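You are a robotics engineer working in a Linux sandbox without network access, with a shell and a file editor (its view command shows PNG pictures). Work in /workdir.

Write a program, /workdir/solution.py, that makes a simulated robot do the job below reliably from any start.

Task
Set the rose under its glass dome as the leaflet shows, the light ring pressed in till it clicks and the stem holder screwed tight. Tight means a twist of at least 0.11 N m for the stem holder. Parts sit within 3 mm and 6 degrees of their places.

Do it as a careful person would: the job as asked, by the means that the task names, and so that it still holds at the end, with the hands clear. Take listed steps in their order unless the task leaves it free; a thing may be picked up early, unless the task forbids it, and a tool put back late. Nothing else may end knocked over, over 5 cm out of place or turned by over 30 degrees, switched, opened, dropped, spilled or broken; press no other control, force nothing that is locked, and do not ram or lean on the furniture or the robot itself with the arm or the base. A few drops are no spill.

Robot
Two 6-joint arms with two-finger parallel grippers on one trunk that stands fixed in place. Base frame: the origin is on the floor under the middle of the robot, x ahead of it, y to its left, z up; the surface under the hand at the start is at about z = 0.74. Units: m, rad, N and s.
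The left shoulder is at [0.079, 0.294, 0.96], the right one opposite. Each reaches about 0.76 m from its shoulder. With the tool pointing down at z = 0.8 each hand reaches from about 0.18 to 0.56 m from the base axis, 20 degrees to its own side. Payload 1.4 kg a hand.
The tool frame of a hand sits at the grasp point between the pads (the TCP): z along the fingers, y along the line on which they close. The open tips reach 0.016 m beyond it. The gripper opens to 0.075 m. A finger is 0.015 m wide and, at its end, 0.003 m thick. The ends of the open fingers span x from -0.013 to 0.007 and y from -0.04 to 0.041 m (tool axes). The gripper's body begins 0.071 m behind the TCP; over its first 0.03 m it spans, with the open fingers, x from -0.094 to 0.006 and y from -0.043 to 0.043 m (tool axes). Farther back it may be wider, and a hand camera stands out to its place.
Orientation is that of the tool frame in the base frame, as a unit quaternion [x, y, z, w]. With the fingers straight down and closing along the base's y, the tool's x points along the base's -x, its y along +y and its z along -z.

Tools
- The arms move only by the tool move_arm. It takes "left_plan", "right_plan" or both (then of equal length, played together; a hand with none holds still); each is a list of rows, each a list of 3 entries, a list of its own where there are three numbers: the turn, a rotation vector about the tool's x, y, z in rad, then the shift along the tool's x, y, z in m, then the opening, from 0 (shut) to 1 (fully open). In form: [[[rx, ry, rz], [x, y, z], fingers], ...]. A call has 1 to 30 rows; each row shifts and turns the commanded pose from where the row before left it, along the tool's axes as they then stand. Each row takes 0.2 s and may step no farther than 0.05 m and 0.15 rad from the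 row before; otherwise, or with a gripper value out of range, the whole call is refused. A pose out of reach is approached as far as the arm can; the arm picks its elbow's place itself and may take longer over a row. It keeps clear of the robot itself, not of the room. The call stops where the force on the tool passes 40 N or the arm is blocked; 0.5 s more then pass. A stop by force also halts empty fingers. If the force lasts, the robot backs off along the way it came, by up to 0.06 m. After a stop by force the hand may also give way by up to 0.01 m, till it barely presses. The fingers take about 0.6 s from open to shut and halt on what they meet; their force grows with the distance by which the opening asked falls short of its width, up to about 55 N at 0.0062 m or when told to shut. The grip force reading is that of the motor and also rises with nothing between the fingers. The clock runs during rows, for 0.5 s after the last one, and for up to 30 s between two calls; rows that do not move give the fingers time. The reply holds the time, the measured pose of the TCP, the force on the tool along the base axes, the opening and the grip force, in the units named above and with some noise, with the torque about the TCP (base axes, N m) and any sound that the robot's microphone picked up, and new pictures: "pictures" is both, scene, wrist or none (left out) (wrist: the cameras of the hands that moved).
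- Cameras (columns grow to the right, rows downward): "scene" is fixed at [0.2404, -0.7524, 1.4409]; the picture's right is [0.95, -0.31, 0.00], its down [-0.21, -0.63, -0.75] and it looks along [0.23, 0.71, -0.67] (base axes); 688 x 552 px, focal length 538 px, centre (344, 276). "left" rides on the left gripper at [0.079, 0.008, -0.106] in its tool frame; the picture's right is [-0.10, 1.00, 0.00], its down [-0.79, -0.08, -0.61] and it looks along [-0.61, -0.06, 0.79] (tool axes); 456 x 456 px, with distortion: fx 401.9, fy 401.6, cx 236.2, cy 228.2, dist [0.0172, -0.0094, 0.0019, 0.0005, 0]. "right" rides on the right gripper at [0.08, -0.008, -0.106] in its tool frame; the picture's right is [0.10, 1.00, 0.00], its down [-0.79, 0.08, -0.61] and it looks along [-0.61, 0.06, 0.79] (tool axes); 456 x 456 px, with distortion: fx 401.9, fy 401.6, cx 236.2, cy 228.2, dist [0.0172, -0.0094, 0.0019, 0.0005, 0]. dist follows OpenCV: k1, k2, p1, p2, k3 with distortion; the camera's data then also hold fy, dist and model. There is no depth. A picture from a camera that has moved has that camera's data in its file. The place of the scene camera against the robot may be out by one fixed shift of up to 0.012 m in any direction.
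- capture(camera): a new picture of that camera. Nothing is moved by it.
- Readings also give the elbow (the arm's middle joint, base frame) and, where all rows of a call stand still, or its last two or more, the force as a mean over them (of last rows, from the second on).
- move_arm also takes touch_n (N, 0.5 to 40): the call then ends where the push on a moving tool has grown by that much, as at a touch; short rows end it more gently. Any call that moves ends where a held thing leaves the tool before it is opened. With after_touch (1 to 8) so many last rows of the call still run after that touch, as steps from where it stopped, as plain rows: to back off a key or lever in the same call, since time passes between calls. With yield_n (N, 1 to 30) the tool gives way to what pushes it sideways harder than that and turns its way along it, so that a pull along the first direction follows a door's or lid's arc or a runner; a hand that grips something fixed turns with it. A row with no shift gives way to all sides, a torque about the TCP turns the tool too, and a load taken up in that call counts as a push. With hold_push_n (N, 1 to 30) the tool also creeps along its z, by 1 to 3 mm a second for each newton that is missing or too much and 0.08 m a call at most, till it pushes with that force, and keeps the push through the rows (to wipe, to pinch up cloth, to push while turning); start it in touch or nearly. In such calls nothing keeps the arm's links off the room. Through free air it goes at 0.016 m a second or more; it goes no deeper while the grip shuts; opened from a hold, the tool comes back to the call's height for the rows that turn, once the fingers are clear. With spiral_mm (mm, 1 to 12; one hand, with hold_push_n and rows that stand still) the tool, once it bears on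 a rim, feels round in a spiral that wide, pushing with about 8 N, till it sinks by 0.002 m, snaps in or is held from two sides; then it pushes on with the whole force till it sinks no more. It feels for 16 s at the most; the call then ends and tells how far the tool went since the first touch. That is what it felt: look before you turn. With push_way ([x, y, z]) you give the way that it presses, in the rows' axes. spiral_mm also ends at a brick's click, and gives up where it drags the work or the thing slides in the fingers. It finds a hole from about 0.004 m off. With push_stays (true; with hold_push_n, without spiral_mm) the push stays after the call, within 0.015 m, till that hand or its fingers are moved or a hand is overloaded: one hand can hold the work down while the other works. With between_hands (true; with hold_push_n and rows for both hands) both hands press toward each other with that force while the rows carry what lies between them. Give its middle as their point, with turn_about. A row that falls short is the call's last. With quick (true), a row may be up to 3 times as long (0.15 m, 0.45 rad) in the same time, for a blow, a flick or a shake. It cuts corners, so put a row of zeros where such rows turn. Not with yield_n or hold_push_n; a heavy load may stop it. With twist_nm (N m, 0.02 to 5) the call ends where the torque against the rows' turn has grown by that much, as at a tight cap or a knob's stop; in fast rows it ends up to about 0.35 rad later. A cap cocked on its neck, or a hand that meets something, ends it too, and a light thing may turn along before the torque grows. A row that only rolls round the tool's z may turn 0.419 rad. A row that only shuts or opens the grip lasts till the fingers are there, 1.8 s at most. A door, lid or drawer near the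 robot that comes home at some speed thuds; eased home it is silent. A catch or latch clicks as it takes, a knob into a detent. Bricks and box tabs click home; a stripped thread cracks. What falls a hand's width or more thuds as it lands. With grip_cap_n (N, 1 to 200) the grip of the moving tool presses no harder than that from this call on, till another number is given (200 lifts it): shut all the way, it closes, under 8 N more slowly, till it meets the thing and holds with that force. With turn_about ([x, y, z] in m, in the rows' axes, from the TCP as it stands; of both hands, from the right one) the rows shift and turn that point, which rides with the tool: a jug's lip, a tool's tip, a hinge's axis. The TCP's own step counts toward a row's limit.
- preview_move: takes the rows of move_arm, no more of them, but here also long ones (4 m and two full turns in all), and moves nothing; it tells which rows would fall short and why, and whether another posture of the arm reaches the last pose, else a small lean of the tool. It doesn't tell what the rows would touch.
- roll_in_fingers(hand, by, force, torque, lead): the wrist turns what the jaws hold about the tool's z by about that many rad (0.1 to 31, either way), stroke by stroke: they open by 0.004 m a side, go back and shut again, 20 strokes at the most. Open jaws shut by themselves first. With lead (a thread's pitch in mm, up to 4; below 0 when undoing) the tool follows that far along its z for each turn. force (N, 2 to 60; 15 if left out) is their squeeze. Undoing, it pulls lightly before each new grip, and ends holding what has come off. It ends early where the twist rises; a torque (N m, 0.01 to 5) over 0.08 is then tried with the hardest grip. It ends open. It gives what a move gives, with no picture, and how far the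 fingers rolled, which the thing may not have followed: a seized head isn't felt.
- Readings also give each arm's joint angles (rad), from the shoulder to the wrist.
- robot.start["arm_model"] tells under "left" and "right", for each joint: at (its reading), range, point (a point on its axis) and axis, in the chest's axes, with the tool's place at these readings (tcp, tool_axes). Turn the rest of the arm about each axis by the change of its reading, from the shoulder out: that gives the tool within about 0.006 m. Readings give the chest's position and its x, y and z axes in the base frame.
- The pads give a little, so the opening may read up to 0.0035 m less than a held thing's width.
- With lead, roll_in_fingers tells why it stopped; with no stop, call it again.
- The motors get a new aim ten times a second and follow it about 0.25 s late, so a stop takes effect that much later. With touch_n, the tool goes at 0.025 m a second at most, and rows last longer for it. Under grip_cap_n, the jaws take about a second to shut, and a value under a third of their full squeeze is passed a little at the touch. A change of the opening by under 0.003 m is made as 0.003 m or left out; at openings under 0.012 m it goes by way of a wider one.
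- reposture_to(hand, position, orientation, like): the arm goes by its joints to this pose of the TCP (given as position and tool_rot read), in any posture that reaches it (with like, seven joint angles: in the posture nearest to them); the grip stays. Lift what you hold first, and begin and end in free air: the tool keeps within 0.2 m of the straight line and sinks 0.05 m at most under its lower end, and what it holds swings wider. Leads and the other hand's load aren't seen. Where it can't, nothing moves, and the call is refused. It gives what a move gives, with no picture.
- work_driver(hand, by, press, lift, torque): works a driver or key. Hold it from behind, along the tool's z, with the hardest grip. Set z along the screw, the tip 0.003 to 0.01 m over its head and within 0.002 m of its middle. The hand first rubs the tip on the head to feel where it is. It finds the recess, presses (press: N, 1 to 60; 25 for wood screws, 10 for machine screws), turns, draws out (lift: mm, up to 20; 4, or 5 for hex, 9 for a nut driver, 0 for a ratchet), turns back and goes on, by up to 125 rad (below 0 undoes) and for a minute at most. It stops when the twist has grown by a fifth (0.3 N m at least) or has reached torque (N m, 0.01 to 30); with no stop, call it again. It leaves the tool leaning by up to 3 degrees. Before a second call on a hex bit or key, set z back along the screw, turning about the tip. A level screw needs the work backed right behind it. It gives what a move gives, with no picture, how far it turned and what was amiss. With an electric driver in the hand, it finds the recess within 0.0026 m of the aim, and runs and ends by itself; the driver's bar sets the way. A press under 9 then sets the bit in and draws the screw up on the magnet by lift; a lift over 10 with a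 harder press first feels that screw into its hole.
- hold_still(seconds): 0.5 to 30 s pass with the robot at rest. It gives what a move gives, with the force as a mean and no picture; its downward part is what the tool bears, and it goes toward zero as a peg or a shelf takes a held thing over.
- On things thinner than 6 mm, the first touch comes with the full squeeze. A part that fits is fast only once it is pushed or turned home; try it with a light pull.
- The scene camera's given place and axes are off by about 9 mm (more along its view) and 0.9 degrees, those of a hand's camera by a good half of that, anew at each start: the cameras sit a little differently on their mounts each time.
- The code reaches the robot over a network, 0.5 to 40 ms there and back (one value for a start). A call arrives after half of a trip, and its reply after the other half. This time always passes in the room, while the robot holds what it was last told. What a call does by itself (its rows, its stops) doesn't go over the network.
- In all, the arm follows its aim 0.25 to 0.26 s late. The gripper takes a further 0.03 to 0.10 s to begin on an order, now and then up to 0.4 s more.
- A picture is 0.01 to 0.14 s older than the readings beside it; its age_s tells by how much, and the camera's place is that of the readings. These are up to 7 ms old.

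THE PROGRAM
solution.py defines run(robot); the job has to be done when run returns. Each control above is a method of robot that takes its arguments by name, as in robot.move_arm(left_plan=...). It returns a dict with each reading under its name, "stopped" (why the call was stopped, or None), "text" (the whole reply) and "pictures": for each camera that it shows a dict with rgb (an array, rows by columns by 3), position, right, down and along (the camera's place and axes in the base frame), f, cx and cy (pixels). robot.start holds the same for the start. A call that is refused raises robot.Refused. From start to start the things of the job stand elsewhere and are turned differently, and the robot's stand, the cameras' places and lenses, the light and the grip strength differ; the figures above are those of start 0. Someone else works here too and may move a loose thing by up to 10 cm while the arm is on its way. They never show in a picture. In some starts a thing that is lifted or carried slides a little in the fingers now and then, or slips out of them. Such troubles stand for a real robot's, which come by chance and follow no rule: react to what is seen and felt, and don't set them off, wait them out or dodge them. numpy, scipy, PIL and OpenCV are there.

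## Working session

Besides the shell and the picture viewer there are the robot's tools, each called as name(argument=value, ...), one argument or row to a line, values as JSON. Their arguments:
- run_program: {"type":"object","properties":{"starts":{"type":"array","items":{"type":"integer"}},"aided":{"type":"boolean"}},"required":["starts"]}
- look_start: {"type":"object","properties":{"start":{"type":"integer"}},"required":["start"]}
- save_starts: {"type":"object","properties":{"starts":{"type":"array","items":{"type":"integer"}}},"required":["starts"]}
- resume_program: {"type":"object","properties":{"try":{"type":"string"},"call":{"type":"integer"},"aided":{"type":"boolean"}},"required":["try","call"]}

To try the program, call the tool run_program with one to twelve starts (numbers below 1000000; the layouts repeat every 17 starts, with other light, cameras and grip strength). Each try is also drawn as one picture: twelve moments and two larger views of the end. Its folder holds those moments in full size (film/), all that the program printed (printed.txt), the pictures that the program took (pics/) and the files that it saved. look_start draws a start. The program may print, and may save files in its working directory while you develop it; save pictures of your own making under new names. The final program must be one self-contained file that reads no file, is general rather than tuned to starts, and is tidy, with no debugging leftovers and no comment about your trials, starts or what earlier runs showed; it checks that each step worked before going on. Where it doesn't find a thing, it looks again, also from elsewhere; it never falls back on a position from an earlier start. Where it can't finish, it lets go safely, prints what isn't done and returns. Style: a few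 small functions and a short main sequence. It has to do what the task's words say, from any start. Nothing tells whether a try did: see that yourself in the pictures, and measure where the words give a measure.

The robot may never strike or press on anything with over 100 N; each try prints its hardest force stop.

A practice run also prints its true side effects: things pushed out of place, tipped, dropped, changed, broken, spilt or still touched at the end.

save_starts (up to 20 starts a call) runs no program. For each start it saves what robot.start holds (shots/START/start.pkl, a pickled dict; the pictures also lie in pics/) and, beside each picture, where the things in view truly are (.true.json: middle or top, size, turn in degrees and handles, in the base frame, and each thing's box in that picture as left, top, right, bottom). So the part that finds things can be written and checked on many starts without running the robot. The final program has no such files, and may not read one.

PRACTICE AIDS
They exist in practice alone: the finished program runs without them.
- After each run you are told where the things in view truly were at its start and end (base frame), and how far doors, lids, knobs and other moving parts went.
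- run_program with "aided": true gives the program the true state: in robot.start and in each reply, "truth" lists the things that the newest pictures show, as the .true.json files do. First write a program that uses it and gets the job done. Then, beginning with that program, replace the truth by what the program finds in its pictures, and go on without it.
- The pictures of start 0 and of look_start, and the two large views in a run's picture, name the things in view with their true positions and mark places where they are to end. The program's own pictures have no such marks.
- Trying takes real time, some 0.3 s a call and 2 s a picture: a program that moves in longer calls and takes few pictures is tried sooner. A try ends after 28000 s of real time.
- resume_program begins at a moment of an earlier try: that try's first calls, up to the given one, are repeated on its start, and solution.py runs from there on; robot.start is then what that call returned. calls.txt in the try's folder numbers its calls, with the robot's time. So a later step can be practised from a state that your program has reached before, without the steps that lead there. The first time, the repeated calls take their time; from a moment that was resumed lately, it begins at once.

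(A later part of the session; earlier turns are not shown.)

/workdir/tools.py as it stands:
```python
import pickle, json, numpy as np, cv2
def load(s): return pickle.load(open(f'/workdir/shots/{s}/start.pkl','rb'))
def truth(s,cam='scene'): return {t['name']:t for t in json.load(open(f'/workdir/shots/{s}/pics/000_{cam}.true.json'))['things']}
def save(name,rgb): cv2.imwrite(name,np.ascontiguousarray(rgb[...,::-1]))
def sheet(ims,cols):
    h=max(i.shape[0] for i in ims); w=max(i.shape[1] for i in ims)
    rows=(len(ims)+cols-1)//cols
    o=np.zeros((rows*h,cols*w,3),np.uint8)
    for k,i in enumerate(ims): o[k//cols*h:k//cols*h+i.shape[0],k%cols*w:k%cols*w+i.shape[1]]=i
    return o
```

View /workdir/tmp/a.png

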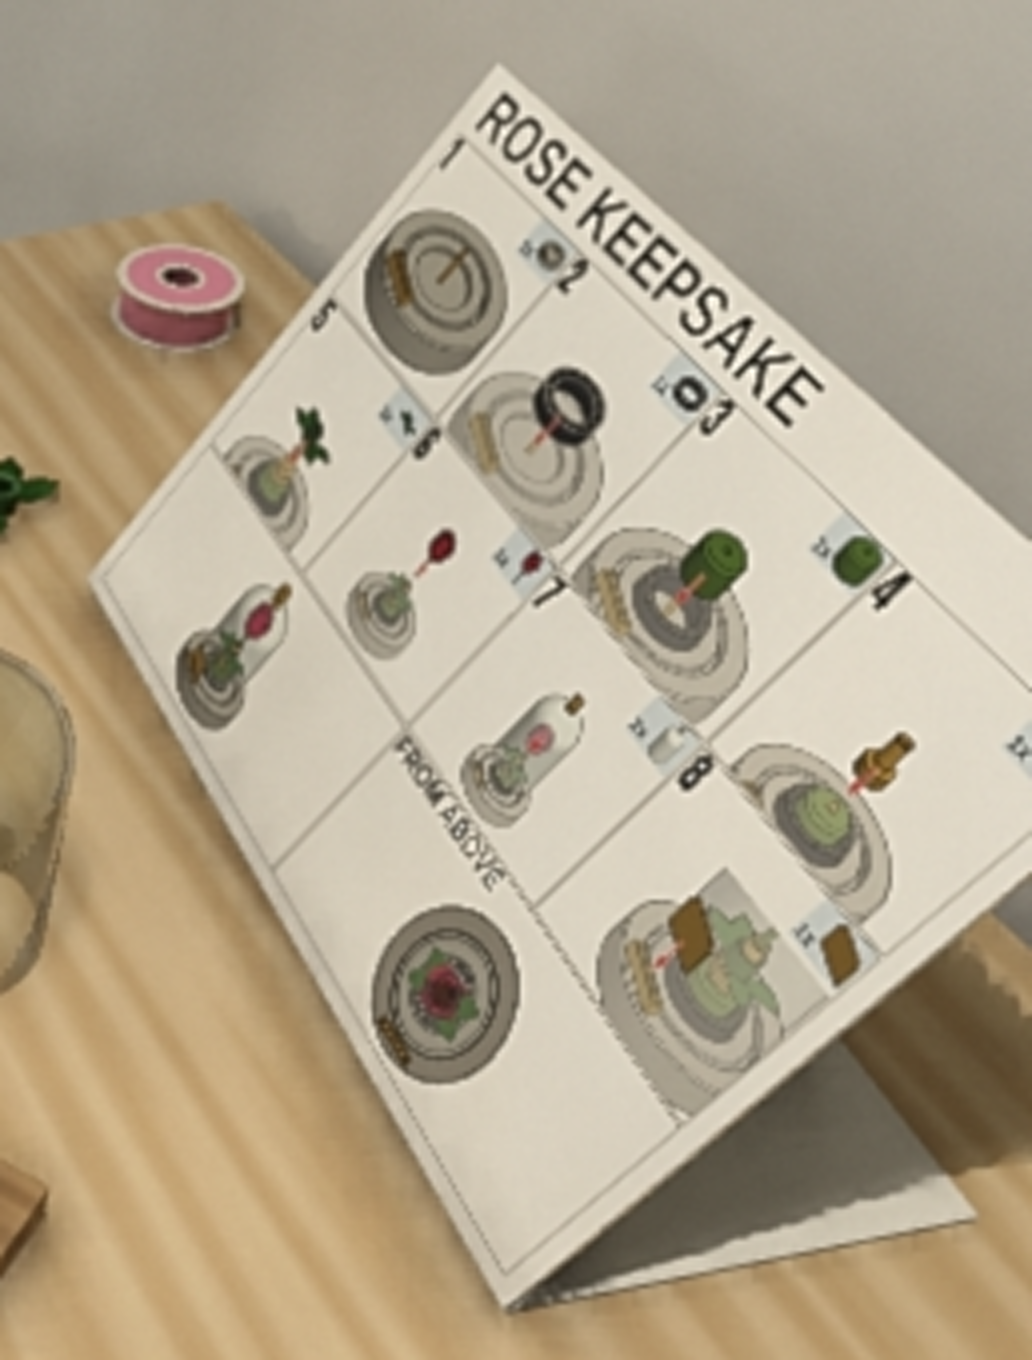

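View /workdir/tmp/b.png

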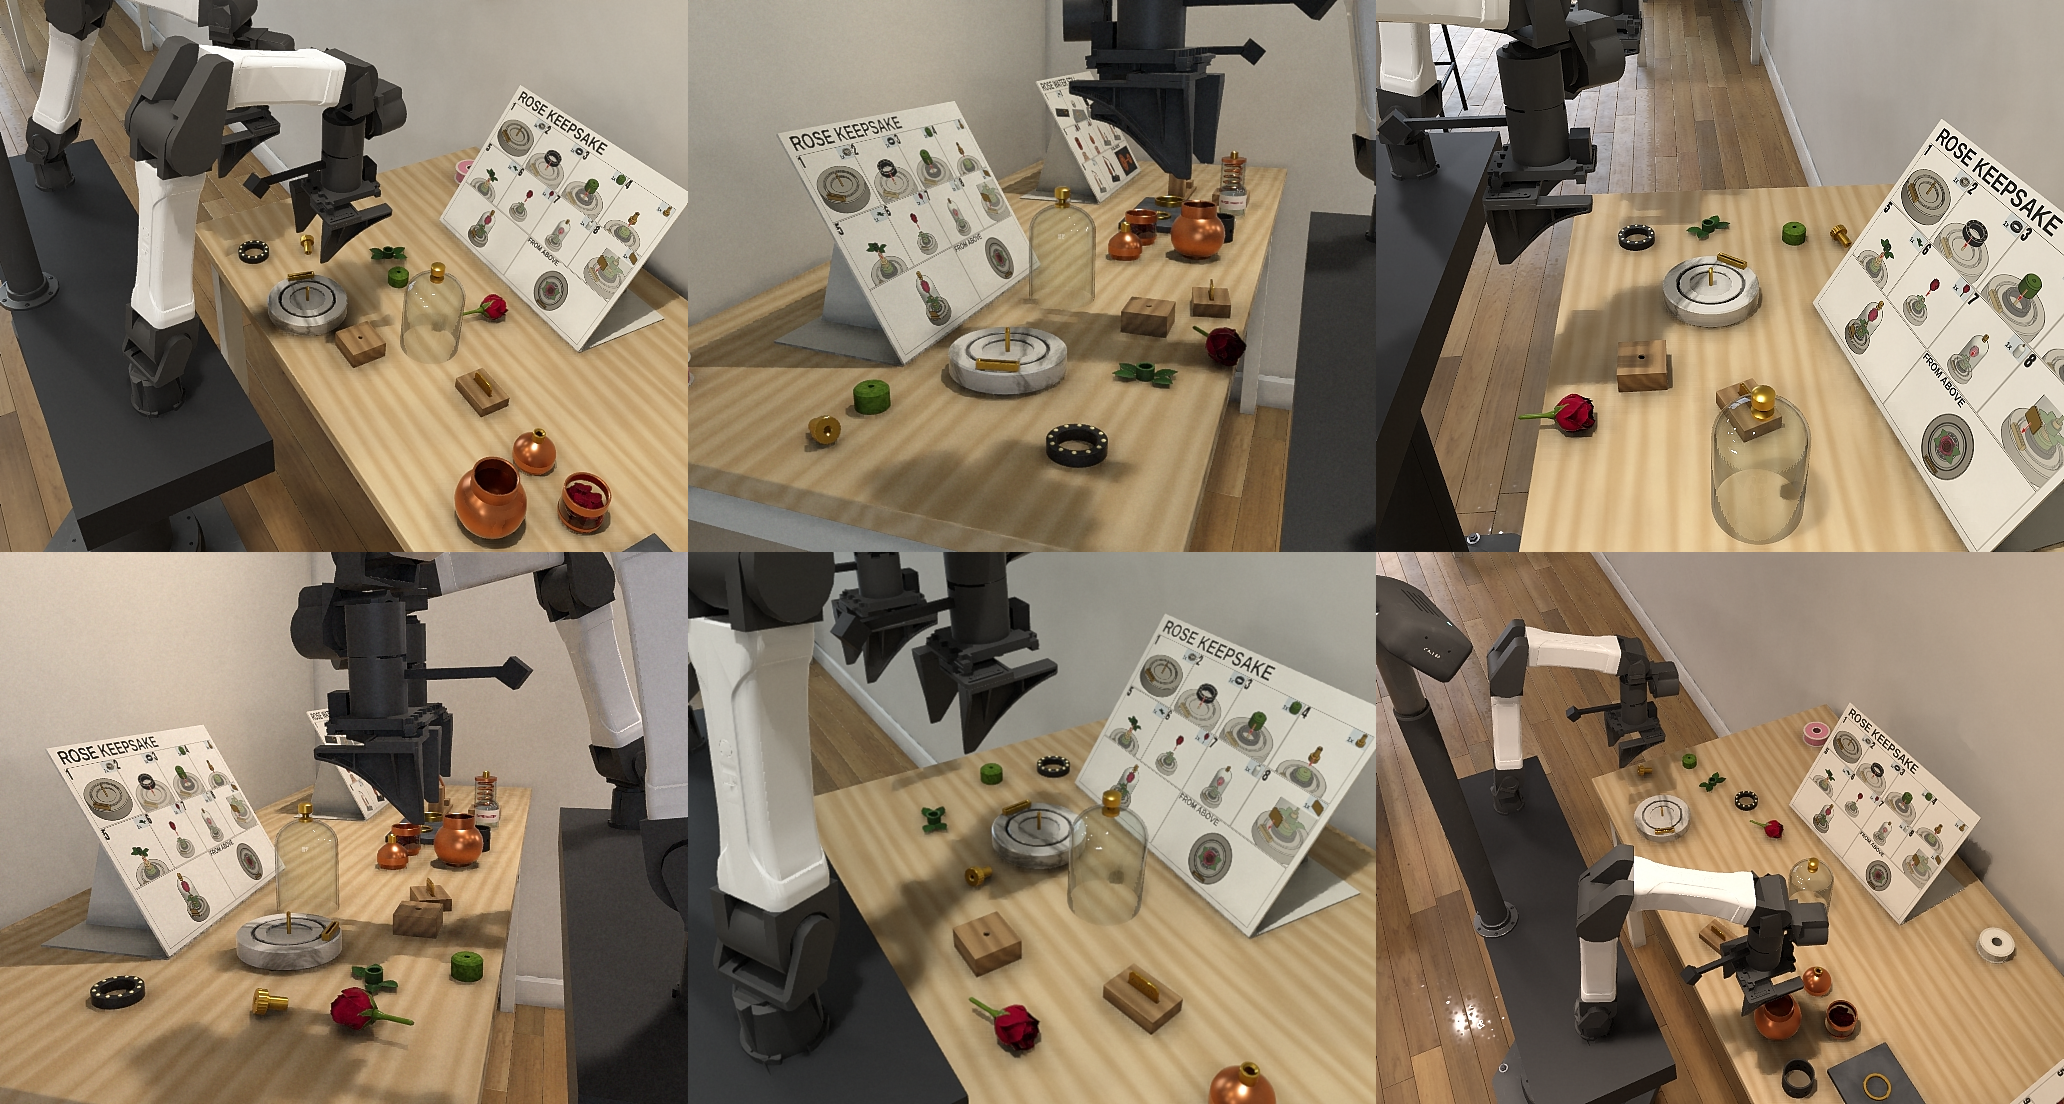

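View /workdir/tmp/c.png

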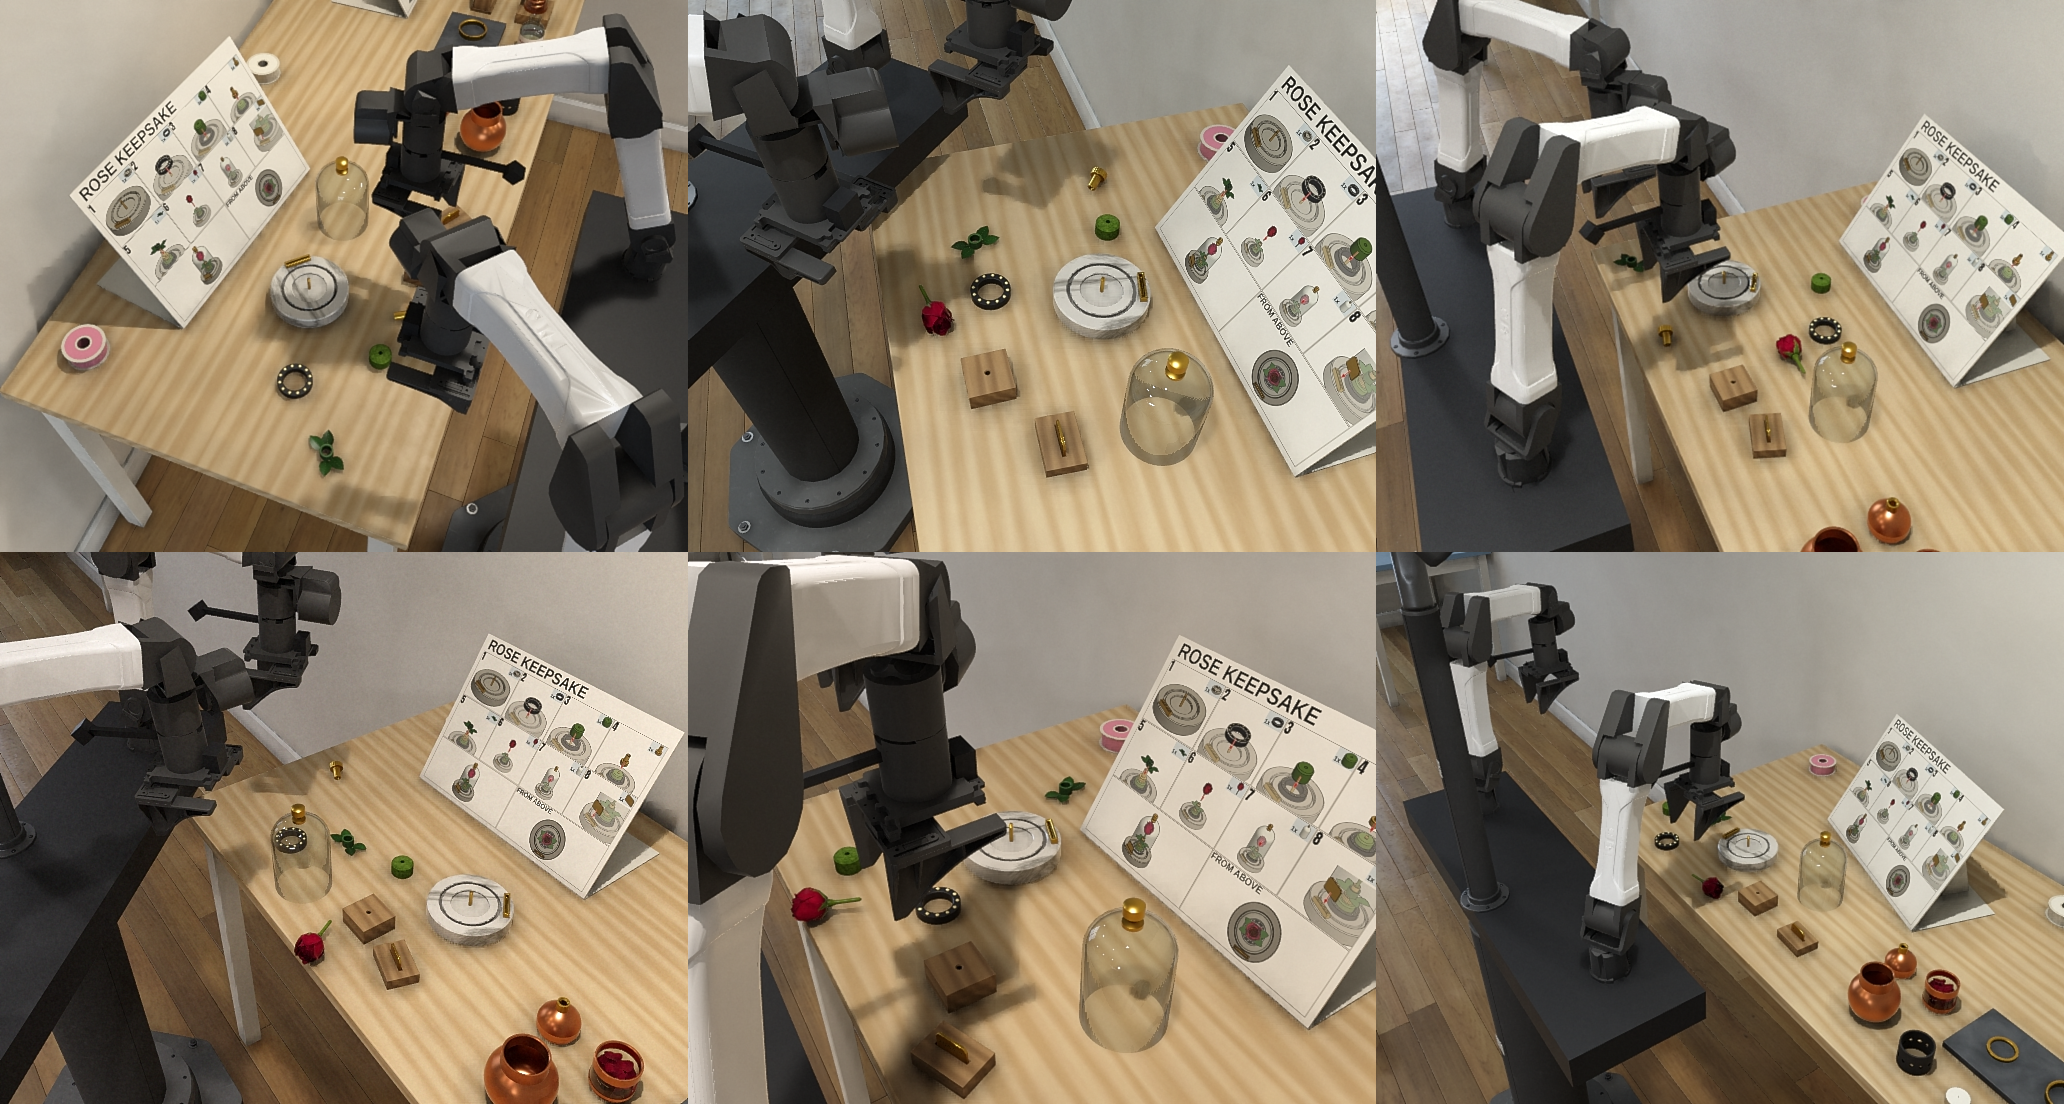

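View /workdir/tmp/d.png

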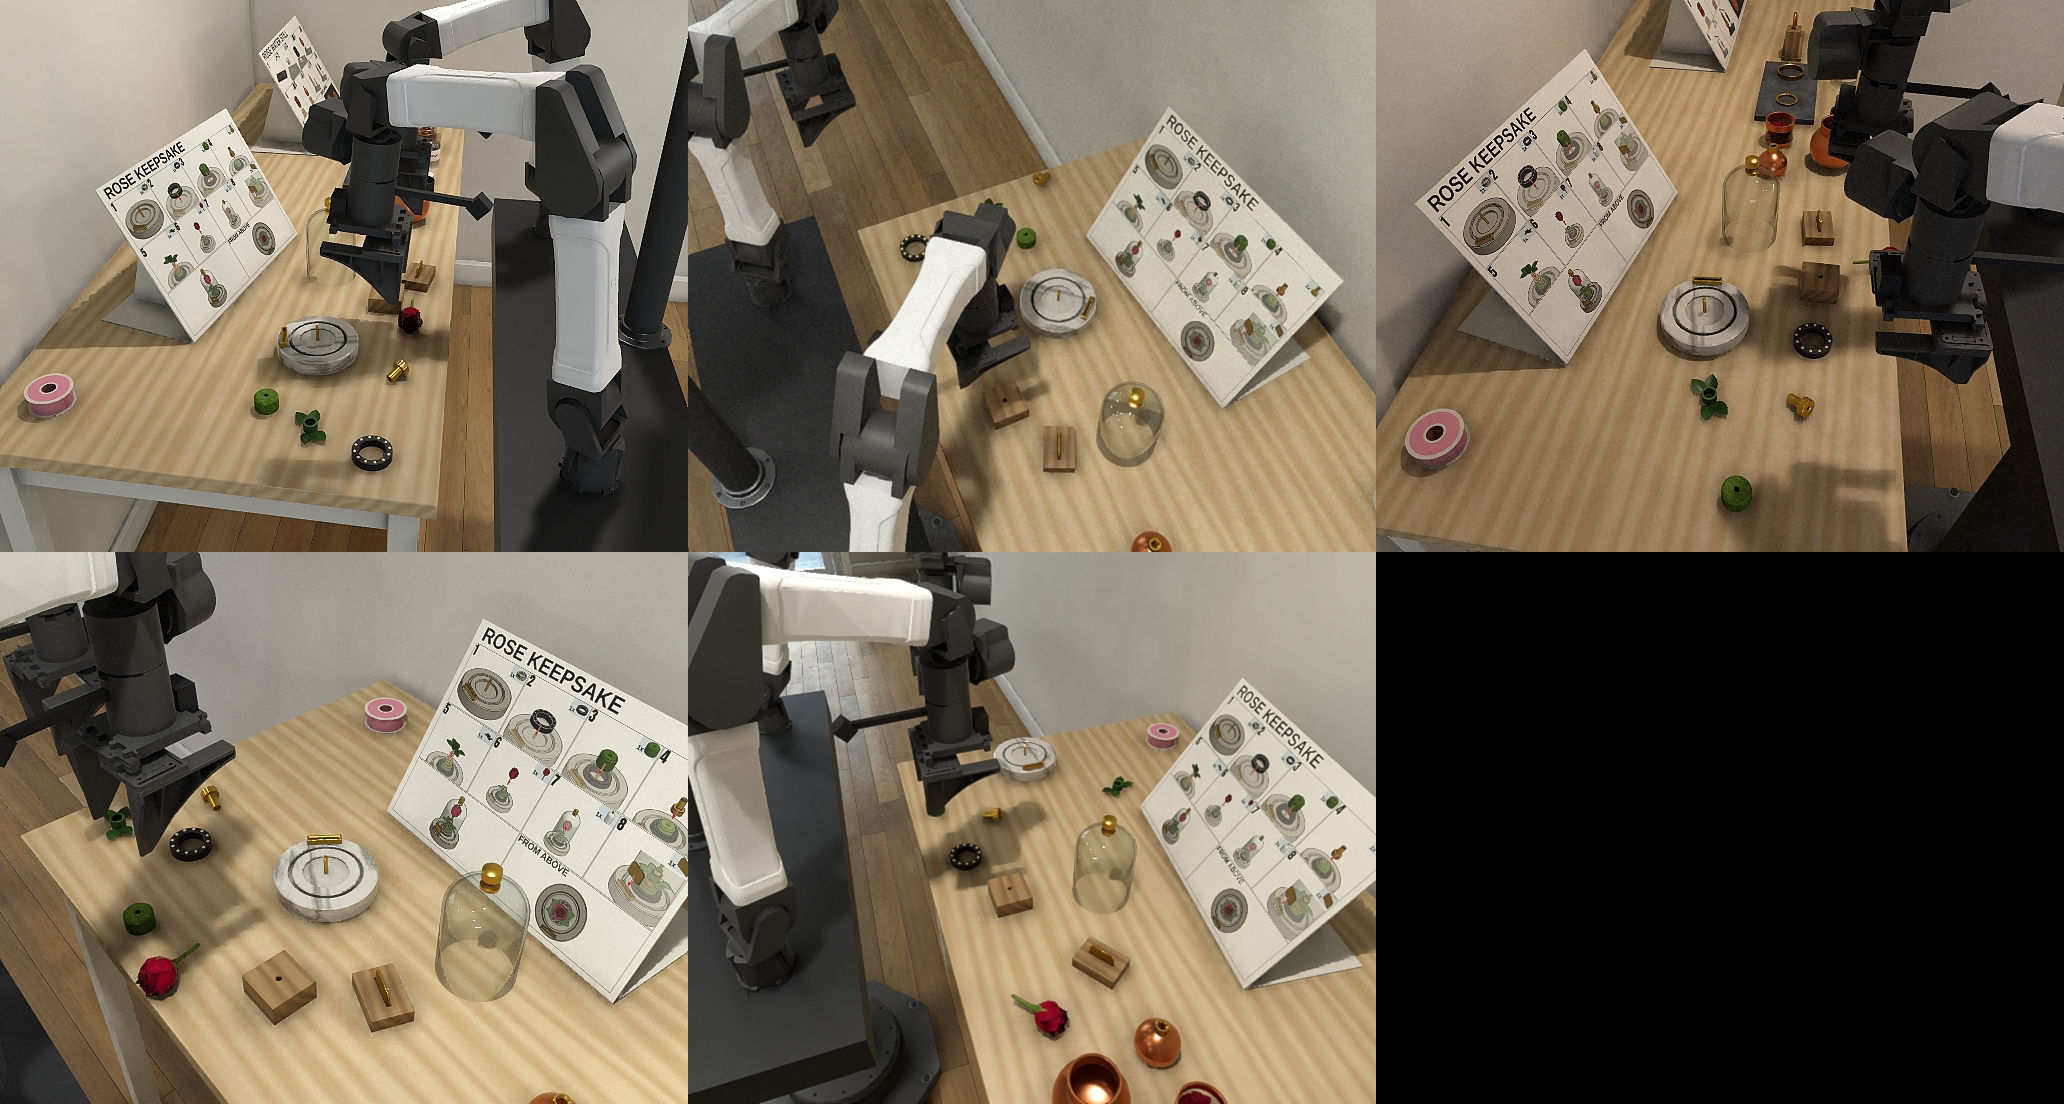

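look_start(
  start=2,
)

```text
clock: 0.0
left_position: [0.2639, 0.071, 1.0165]
left_tool_rot: [0.005, 1.0, -0.006, 0.001]
left_contact_force: [-0.4, 0.8, 0.4]
left_wrist_torque: [-0.04, 0.01, -0.05]
left_gripper_width: 0.075
left_gripper_force: 0.1
left_joint angles: [0.742, 0.255, 0.0, 1.391, 1.487, 1.564, 0.731]
left_elbow: [0.1239, 0.241, 1.2151]
right_position: [0.3302, -0.2162, 0.9657]
right_tool_rot: [-0.005, 1.0, 0.005, 0.002]
right_contact_force: [0.1, -1.1, 0.7]
right_wrist_torque: [-0.02, -0.03, 0.04]
right_gripper_width: 0.075
right_gripper_force: 0.0
right_joint angles: [0.258, 0.199, 0.0, 1.663, 1.274, 1.562, 0.248]
right_elbow: [0.1299, -0.2821, 1.2189]
chest position: [0.0001, 0.0, 0.96]
chest axes: [[1.0, 0.0, 0.0], [0.0, 1.0, 0.0], [0.0, 0.0, 1.0]]
pictures: runs/002_start2/pics/000_scene.png, runs/002_start2/pics/000_right.png, runs/002_start2/pics/000_left.png
```

```bash
cd /workdir; ls -R runs pics; python3 -c "
from tools import *
ims=[cv2.imread(f'runs/002_start2/pics/000_{c}.png')[...,::-1] for c in ['scene','left','right']]
save('tmp/a.png',sheet(ims,3))
P=lambda s: load(s)['pictures']
save('tmp/b.png',sheet([P(s)[c]['rgb'] for s in range(1,7) for c in ['right','left']],4))
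"
```

```text
pics:

runs:
002_start2

runs/002_start2:
pics

runs/002_start2/pics:
000_left.json
000_left.png
000_right.json
000_right.png
000_scene.json
000_scene.png
```

View /workdir/tmp/a.png

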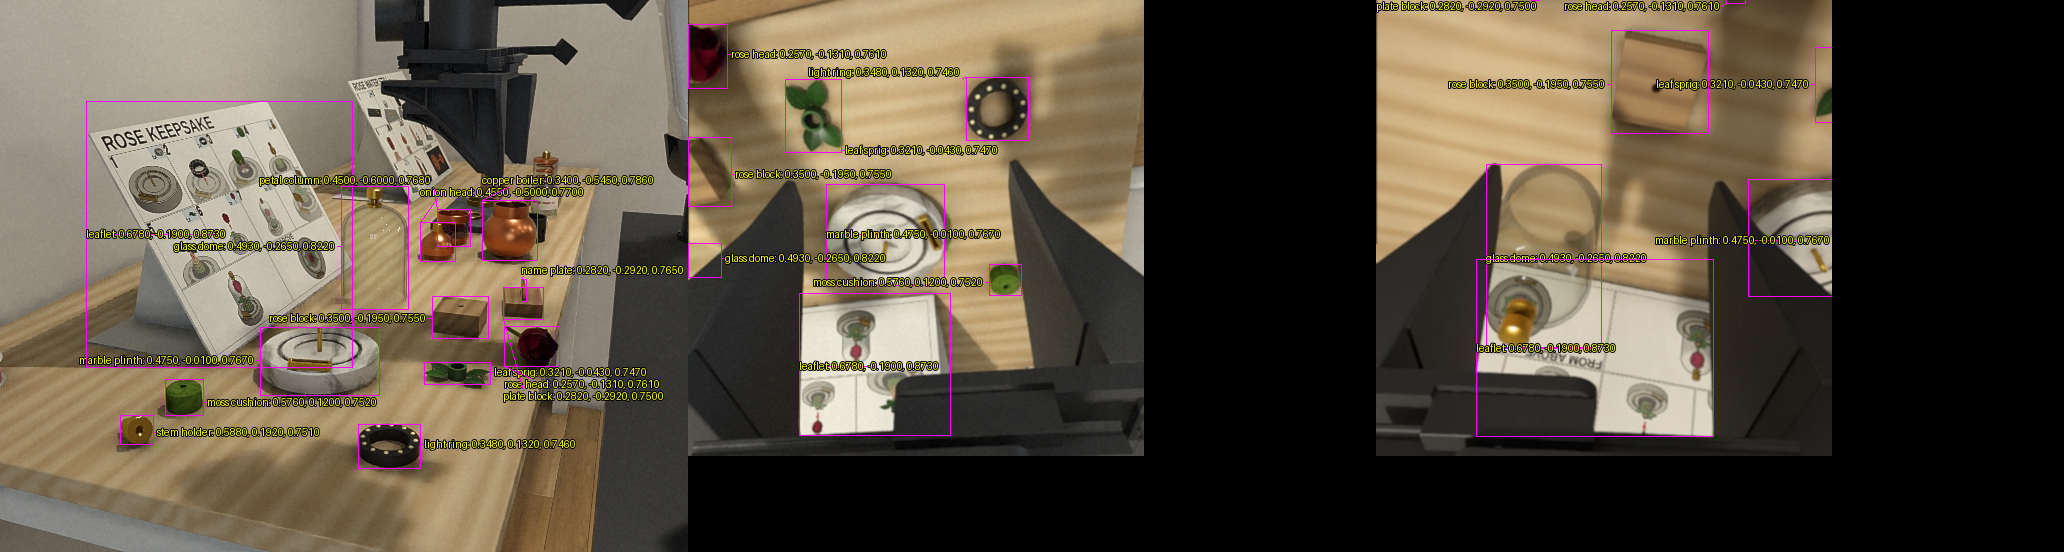

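View /workdir/tmp/b.png

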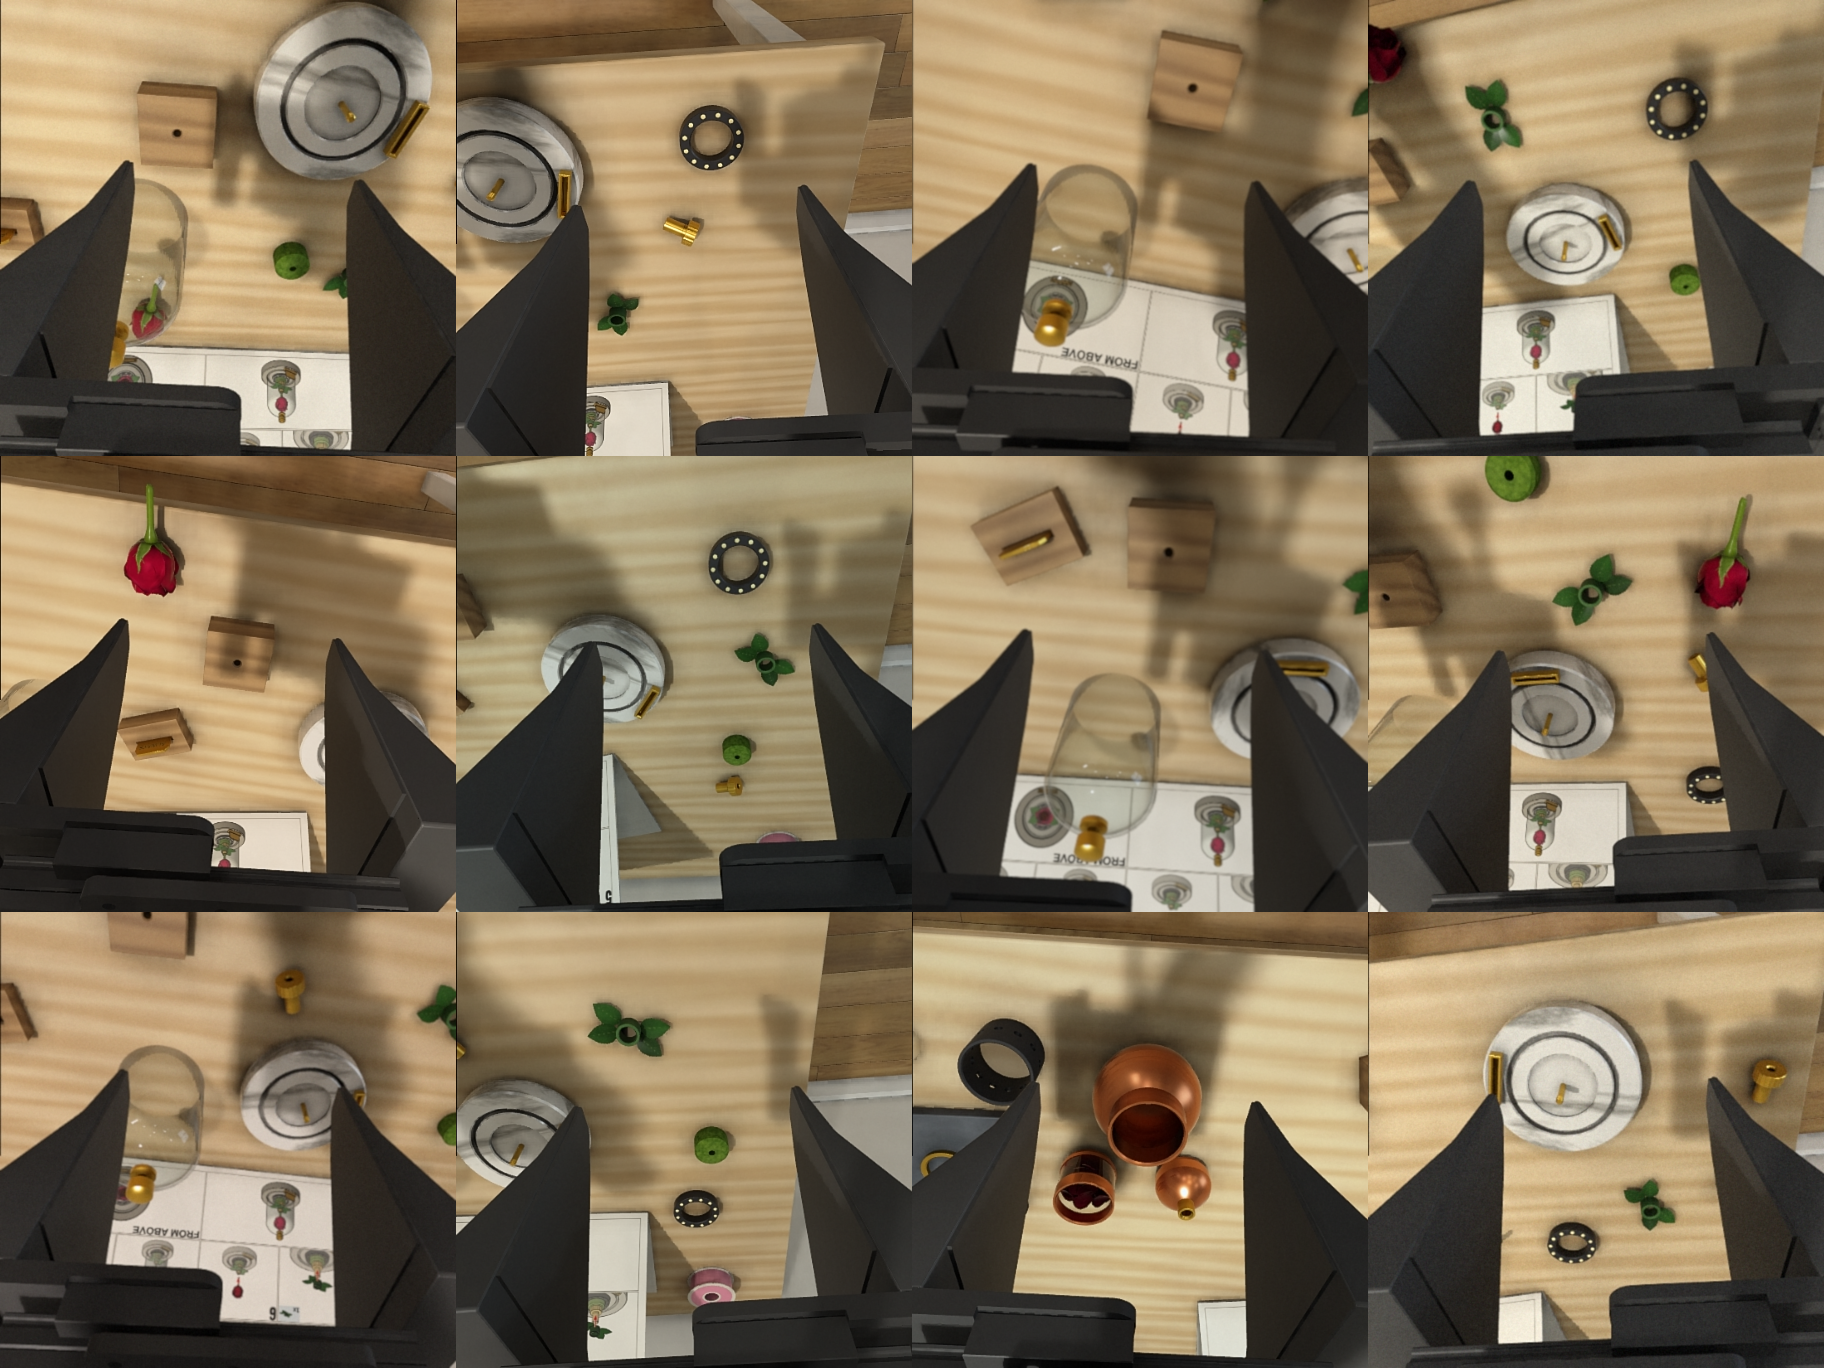

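```bash
cd /workdir; cat > kin0.py <<'E'
import numpy as np
from scipy.spatial.transform import Rotation as Rot
from tools import *
np.set_printoptions(precision=4,suppress=True,linewidth=160)
def fk_all(m,q):
    R=np.eye(3); t=np.zeros(3); pts=[];axs=[]
    for i in range(7):
        a=np.array(m['axis'][i]); p=np.array(m['point'][i])
        pts.append(R@p+t); axs.append(R@a)
        if np.linalg.norm(a)==0: continue
        Ri=Rot.from_rotvec(a/np.linalg.norm(a)*(q[i]-m['at'][i])).as_matrix()
        t=R@(p-Ri@p)+t; R=R@Ri
    return R@np.array(m['tcp'])+t, R@np.array(m['tool_axes']).T, np.array(pts), np.array(axs)
if __name__=='__main__':
  for s in [0,1,6]:
    for h in ['left','right']:
        m=load(s)['arm_model'][h]
        q=[0,0,0,np.pi/2,np.pi/2,np.pi/2,0]
        p,R,pts,axs=fk_all(m,q)
        print(s,h,p); print(R); 
        if s==0: print(np.c_[pts,axs])
  for s in range(17):
    T=truth(s)
    print(s,' '.join('%s %.2f/%.2f'%(n.split()[-1][:5]+n[0],np.hypot(t['centre'][0]-.06,t['centre'][1]-.3),np.hypot(t['centre'][0]-.06,t['centre'][1]+.3)) for n,t in list(T.items())[:8]))
E
python3 kin0.py
```

```text
0 left [0.281  0.3    0.0837]
[[-1.     -0.     -0.    ]
 [ 0.      1.     -0.0001]
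 [-0.     -0.0001 -1.    ]]
[[ 0.06    0.3    -0.0409  0.      0.     -1.    ]
 [ 0.08    0.3    -0.     -0.      1.      0.    ]
 [ 0.08    0.3    -0.      0.      0.      0.    ]
 [ 0.08    0.3     0.264  -0.      1.      0.    ]
 [ 0.325   0.3     0.324  -0.      1.      0.    ]
 [ 0.3644  0.3     0.25    1.      0.     -0.    ]
 [ 0.3249  0.3     0.2147  0.      0.0001  1.    ]]
0 right [ 0.281  -0.3     0.0837]
[[-1.      0.0001 -0.0002]
 [ 0.0002  1.     -0.    ]
 [ 0.0002  0.     -1.    ]]
[[ 0.06   -0.3    -0.0409  0.      0.      1.    ]
 [ 0.08   -0.3     0.      0.0001  1.      0.    ]
 [ 0.08   -0.3     0.      0.      0.      0.    ]
 [ 0.08   -0.2999  0.264   0.0001  1.      0.    ]
 [ 0.325  -0.3     0.324   0.0001  1.     -0.    ]
 [ 0.3645 -0.3     0.25   -1.      0.0001  0.0002]
 [ 0.325  -0.3     0.2147 -0.0002 -0.     -1.    ]]
1 left [0.2811 0.3    0.0837]
[[-1.     -0.      0.0001]
 [ 0.      1.      0.0001]
 [-0.0001  0.0001 -1.    ]]
1 right [ 0.281  -0.3     0.0837]
[[-1.     -0.      0.    ]
 [-0.0001  1.     -0.    ]
 [-0.0001 -0.0001 -1.    ]]
6 left [0.281  0.3    0.0838]
[[-1.      0.      0.    ]
 [-0.0001  1.      0.    ]
 [-0.0001  0.0001 -1.    ]]
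6 right [ 0.281  -0.3     0.0837]
[[-1.     -0.0001 -0.0001]
 [-0.0001  1.      0.0001]
 [ 0.      0.0001 -1.    ]]
0 plintm 0.51/0.68 cushim 0.35/0.46 sprigl 0.70/0.72 headr 0.78/0.33 domeg 0.72/0.50 platen 0.79/0.43 ringl 0.48/0.37 holdes 0.47/0.49
1 plintm 0.52/0.36 cushim 0.65/0.52 sprigl 0.62/0.57 headr 0.80/0.56 domeg 0.74/0.45 platen 0.85/0.47 ringl 0.37/0.47 holdes 0.47/0.51
2 plintm 0.52/0.51 cushim 0.55/0.67 sprigl 0.43/0.37 headr 0.47/0.26 domeg 0.71/0.43 platen 0.63/0.22 ringl 0.33/0.52 holdes 0.54/0.72
3 plintm 0.48/0.59 cushim 0.58/0.80 sprigl 0.44/0.74 headr 0.49/0.30 domeg 0.71/0.46 platen 0.63/0.50 ringl 0.33/0.65 holdes 0.66/0.84
4 plintm 0.52/0.54 cushim 0.33/0.40 sprigl 0.38/0.49 headr 0.30/0.57 domeg 0.64/0.50 platen 0.58/0.31 ringl 0.58/0.76 holdes 0.41/0.62
5 plintm 0.53/0.49 cushim 0.46/0.64 sprigl 0.36/0.50 headr 0.64/0.20 domeg 0.64/0.43 platen 0.74/0.35 ringl 0.57/0.70 holdes 0.47/0.38
6 plintm 0.34/0.60 cushim 0.47/0.81 sprigl 0.50/0.75 headr 0.59/0.65 domeg 0.71/0.54 platen 0.56/0.34 ringl 0.56/0.72 holdes 0.36/0.76
7 plintm 0.67/0.54 cushim 0.50/0.43 sprigl 0.41/0.57 headr 0.48/0.32 domeg 0.80/0.52 platen 0.74/0.33 ringl 0.54/0.58 holdes 0.56/0.38
8 plintm 0.46/0.70 cushim 0.41/0.77 sprigl 0.25/0.59 headr 0.34/0.47 domeg 0.65/0.73 platen 0.60/0.60 ringl 0.35/0.56 holdes 0.37/0.82
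9 plintm 0.49/0.54 cushim 0.67/0.66 sprigl 0.30/0.57 headr 0.66/0.48 domeg 0.77/0.48 platen 0.70/0.35 ringl 0.69/0.57 holdes 0.44/0.38
10 plintm 0.65/0.73 cushim 0.52/0.69 sprigl 0.40/0.66 headr 0.51/0.48 domeg 0.39/0.54 platen 0.62/0.58 ringl 0.31/0.59 holdes 0.35/0.80
11 plintm 0.47/0.67 cushim 0.26/0.63 sprigl 0.61/0.84 headr 0.23/0.53 domeg 0.60/0.46 platen 0.45/0.32 ringl 0.36/0.54 holdes 0.33/0.70
12 plintm 0.59/0.54 cushim 0.43/0.66 sprigl 0.53/0.65 headr 0.51/0.38 domeg 0.75/0.51 platen 0.74/0.38 ringl 0.40/0.53 holdes 0.51/0.68
13 plintm 0.51/0.47 cushim 0.48/0.60 sprigl 0.39/0.58 headr 0.50/0.29 domeg 0.71/0.41 platen 0.63/0.24 ringl 0.29/0.56 holdes 0.38/0.40
14 plintm 0.48/0.64 cushim 0.46/0.76 sprigl 0.43/0.82 headr 0.27/0.57 domeg 0.62/0.48 platen 0.52/0.39 ringl 0.27/0.72 holdes 0.57/0.93
15 plintm 0.65/0.55 cushim 0.45/0.63 sprigl 0.55/0.59 headr 0.61/0.25 domeg 0.77/0.47 platen 0.72/0.35 ringl 0.52/0.41 holdes 0.45/0.49
16 plintm 0.66/0.52 cushim 0.44/0.37 sprigl 0.37/0.56 headr 0.52/0.30 domeg 0.85/0.54 platen 0.76/0.42 ringl 0.47/0.52 holdes 0.51/0.62
```

```bash
cd /workdir; mkdir -p dev; cat > dev/base0.py <<'E'
import numpy as np, pickle, time, os
from scipy.spatial.transform import Rotation as Rot
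np.set_printoptions(precision=4,suppress=True,linewidth=160)
def rv(v): return Rot.from_rotvec(v).as_matrix()
def tool_rot(yaw,tilt):
    # yaw: heading of tool -x; tilt>0 leans the fingers toward the heading
    return rv([0,0,yaw])@rv([0,-tilt,0])@np.diag([-1.,1,-1])
class Arm:
    def __init__(s,robot,name):
        s.r=robot; s.n=name; s.last=robot.start; s.open=1.0
    @property
    def p(s): return np.array(s.last[s.n+'_position'])
    @property
    def R(s): return Rot.from_quat(s.last[s.n+'_tool_rot']).as_matrix()
    @property
    def q(s): return np.array(s.last[s.n+'_joint angles'])
    def call(s,rows,**k):
        s.last=s.r.move_arm(**{s.n+'_plan':rows},**k); return s.last
    def rows(s,p,R,step=0.03,turn=0.12):
        p0,R0=s.p,s.R
        w=Rot.from_matrix(R0.T@R).as_rotvec()
        n=int(max(1,np.ceil(np.linalg.norm(p-p0)/step),np.ceil(np.linalg.norm(w)/turn)))
        return [[list(w/n),list((R0@rv(w*i/n)).T@(p-p0)/n),s.open] for i in range(n)]
    def go(s,p,R,n=2,step=0.03,**k):
        p=np.array(p,float)
        for i in range(n):
            rows=s.rows(p,R,step)
            while rows:
                s.call(rows[:30],**k); rows=rows[30:]
            e=Rot.from_matrix(R@s.R.T).as_rotvec()
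            print(s.n,'go',i,'t',s.last['clock'],'err mm',(s.p-p)*1e3,'deg',-np.degrees(e),'F',s.last[s.n+'_contact_force'],s.last['stopped'])
    def snap(s,tag):
        o=s.r.capture(camera=s.n)
        o['arm']=s.last
        pickle.dump(o,open(f'{tag}.pkl','wb'))
        return o
E
cat dev/base0.py > solution.py; cat >> solution.py <<'E'
def run(robot):
    print(os.getcwd(), os.listdir('.'), os.cpu_count(), [a for a in dir(robot) if not a.startswith('_')])
    L=Arm(robot,'left'); Rr=Arm(robot,'right')
    T={t['name']:t for t in robot.start['truth']} if isinstance(robot.start['truth'],list) else robot.start['truth']
    print(T)
    o=L.call([[[0,0,0],[0,0,0],1]]); print(o['text'])
    o=L.snap('a0'); print(o.keys()); print(o['text'])
    for ax in range(3):
        for d in [10,5,2,1,1,1,.5,.5,.5,-.5,-.5,-.5,-1,-1,-1,-2,-5,-10]:
            p0=L.p; v=np.zeros(3); v[ax]=d/1e3
            L.call([[[0,0,0],list(v),1]])
            print(ax,d,L.R.T@(L.p-p0)*1e3,L.last['left_contact_force'],L.last['clock'])
    def view(A,c,yaw,tilt,dist,tag):
        R=tool_rot(yaw,tilt)
        cam=np.array([.079,0,-.106]); al=np.array([-.61,0,.79])
        p=np.array(c)-R@(cam+al*dist)
        A.go(p,R); A.snap(tag)
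    view(L,[.39,.2,.766],0,0,.22,'p0')
    view(L,[.39,.2,.766],0,-.4,.22,'p1')
    view(L,[.39,.2,.766],0,.4,.22,'p2')
    view(L,[.39,.2,.766],-1,0,.22,'p3')
    view(L,[.39,.2,.766],-1,0,.30,'p4')
    view(L,[.414,.377,.75],0,0,.2,'h0')
    view(L,[.555,.268,.75],0,0,.2,'s0')
    L.go([.5,.25,.95],tool_rot(0,0))
    L.go([.56,.12,.92],tool_rot(-.3,.3)); L.snap('l0')
    L.go([.56,.12,1.0],tool_rot(-.3,.3)); L.snap('l1')
    L.go([.35,.3,.97],tool_rot(0,0))
    view(Rr,[.37,-.165,.77],0.3,0,.25,'n0')
    view(Rr,[.37,-.165,.77],0.3,.4,.18,'n1')
E
```

```text
(no output)
```

run_program(
  starts=[6],
  aided=true,
)

```text
start 6: the program ran to its end; ended at 72 s after 93 calls; force stops 0; side effects: none; picture: runs/003_start6/film.png
truly, at the start (base frame, m): marble plinth middle [0.39, 0.2, 0.767], turned -16.0 degrees; moss cushion middle [0.53, 0.358, 0.752], turned -129.0 degrees; leaf sprig middle [0.555, 0.268, 0.747], turned -159.0 degrees; rose head middle [0.603, 0.064, 0.761], turned 39.0 degrees; glass dome middle [0.585, -0.171, 0.822], turned 98.0 degrees; name plate middle [0.37, -0.165, 0.765], turned -69.0 degrees; light ring middle [0.604, 0.172, 0.746], turned 49.0 degrees; stem holder middle [0.414, 0.377, 0.751], turned -8.0 degrees; copper boiler middle [0.39, -0.395, 0.786], turned -90.0 degrees; stove sleeve middle [0.37, -0.515, 0.762], turned -90.0 degrees; petal column middle [0.5, -0.45, 0.768], turned -90.0 degrees; onion head middle [0.505, -0.35, 0.77], turned -90.0 degrees; plate block middle [0.37, -0.165, 0.75], turned -69.0 degrees; slate base middle [0.495, -0.645, 0.754], turned -90.0 degrees
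truly, at the end (base frame, m): marble plinth middle [0.39, 0.2, 0.767], turned -16.0 degrees; moss cushion middle [0.53, 0.358, 0.752], turned -129.0 degrees; leaf sprig middle [0.555, 0.268, 0.747], turned -159.0 degrees; rose head middle [0.603, 0.064, 0.761], turned 39.0 degrees; glass dome middle [0.585, -0.171, 0.822], turned 98.0 degrees; name plate middle [0.37, -0.165, 0.765], turned -69.0 degrees; light ring middle [0.604, 0.172, 0.746], turned 49.0 degrees; stem holder middle [0.414, 0.377, 0.751], turned -8.0 degrees; plate block middle [0.37, -0.165, 0.75], turned -69.0 degrees; rose block middle [0.4, -0.045, 0.755], turned -90.0 degrees; copper boiler middle [0.39, -0.395, 0.786], turned -90.0 degrees; onion head middle [0.505, -0.35, 0.77], turned -90.0 degrees; petal column middle [0.5, -0.45, 0.768], turned -90.0 degrees; stove sleeve middle [0.37, -0.515, 0.762], turned -90.0 degrees
.9 err mm [-0.4 -0.2 -0.4] deg [-0.2292  0.2292  0.2292] F [0.8, 0.7, 1.0] None
left go 0 t 43.2 err mm [ 9.94   -1.6    -5.4438] deg [ 0.6314 -2.9952  0.8074] F [-1.8, 0.8, -0.1] None
left go 1 t 43.9 err mm [-4.76    0.9     3.9562] deg [ 0.2019  1.5674 -0.1579] F [-0.2, 0.5, 0.7] None
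left go 0 t 45.9 err mm [-14.9549   2.9      0.348 ] deg [ 0.205   4.0313 -1.0114] F [1.1, 0.0, -0.9] None
left go 1 t 46.7 err mm [ 7.9451 -2.8     2.248 ] deg [-0.4053 -2.1517  0.2687] F [0.6, 0.1, 0.9] None
left go 0 t 49.3 err mm [ 3.1247 -0.9492  0.1   ] deg [-0.5129 -1.4168  1.5012] F [-1.4, 0.5, 0.0] None
left go 1 t 50.0 err mm [ 0.3247 -0.6492  0.8   ] deg [ 0.0093  0.2562 -0.5016] F [-1.6, 0.3, 0.0] None
left go 0 t 51.2 err mm [ 3.2914 -0.813  -1.8   ] deg [ 0.3017 -0.1648  0.3218] F [1.0, 0.7, 0.1] None
left go 1 t 51.9 err mm [-2.4086  2.687   1.5   ] deg [ 0.2655  0.2469 -0.5016] F [1.6, -0.1, -0.5] None
left go 0 t 54.2 err mm [-3.3  0.6  1.3] deg [-0.      0.8021 -1.7187] F [-1.9, 0.1, 0.6] None
left go 1 t 55.1 err mm [0.4 0.  0.4] deg [-0.     -0.1146  0.6875] F [0.0, -1.0, -0.8] None
left go 0 t 56.8 err mm [ 9.1  1.5 -2.1] deg [-0.3437 -2.177   0.2292] F [-1.6, -0.6, -0.8] None
left go 1 t 57.5 err mm [-3.7 -0.9  1.4] deg [-0.      1.0313  0.1146] F [1.2, 0.5, -0.3] None
left go 0 t 58.9 err mm [ 46.4   0.9 -45.3] deg [-1.0328 -9.9839 -0.    ] F [-4.3, 0.8, -1.2] None
left go 1 t 59.7 err mm [ 38.4   1.1 -44.9] deg [-0.9178 -8.4895 -0.    ] F [1.7, -0.9, -0.9] None
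left go 0 t 61.2 err mm [20.9 28.5 -1.9] deg [-3.7024 -3.5911  6.3709] F [-14.1, 3.7, -7.0] None
left go 1 t 62.0 err mm [ 5.2 23.3 -8.5] deg [-2.4006 -0.5064  4.7655] F [-4.2, 1.6, -4.7] None
left go 0 t 62.8 err mm [  6.7  22.2 -79.8] deg [-2.8165 -1.739   4.7267] F [-10.2, 2.4, -3.5] None
left go 1 t 63.5 err mm [  5.3  22.4 -88.3] deg [-2.4214 -0.7503  4.6442] F [-30.8, 9.0, -13.7] None
left go 0 t 65.2 err mm [ 88.  -69.   -0.1] deg [-0.1147 -3.0962 -6.4217] F [0.9, -0.1, -0.5] None
left go 1 t 66.5 err mm [-28.9   5.7  21. ] deg [1.3761 6.8806 0.344 ] F [1.3, 0.0, -0.1] None
right go 0 t 68.8 err mm [-3.7828 -1.8793  0.8   ] deg [0.1409 0.6005 0.8697] F [-1.3, -0.4, 0.6] None
right go 1 t 69.5 err mm [ 1.6172  1.6207 -1.    ] deg [ 0.1476 -0.2095 -0.2802] F [-2.0, -0.1, 0.3] None
right go 0 t 70.9 err mm [-7.531  -3.0506 -1.1483] deg [-1.0638  2.3875 -0.4335] F [0.2, -0.2, 0.8] None
right go 1 t 71.6 err mm [ 5.769   1.2494 -0.3483] deg [ 0.7192 -1.592  -0.4354] F [0.2, 0.2, -0.8] None
```

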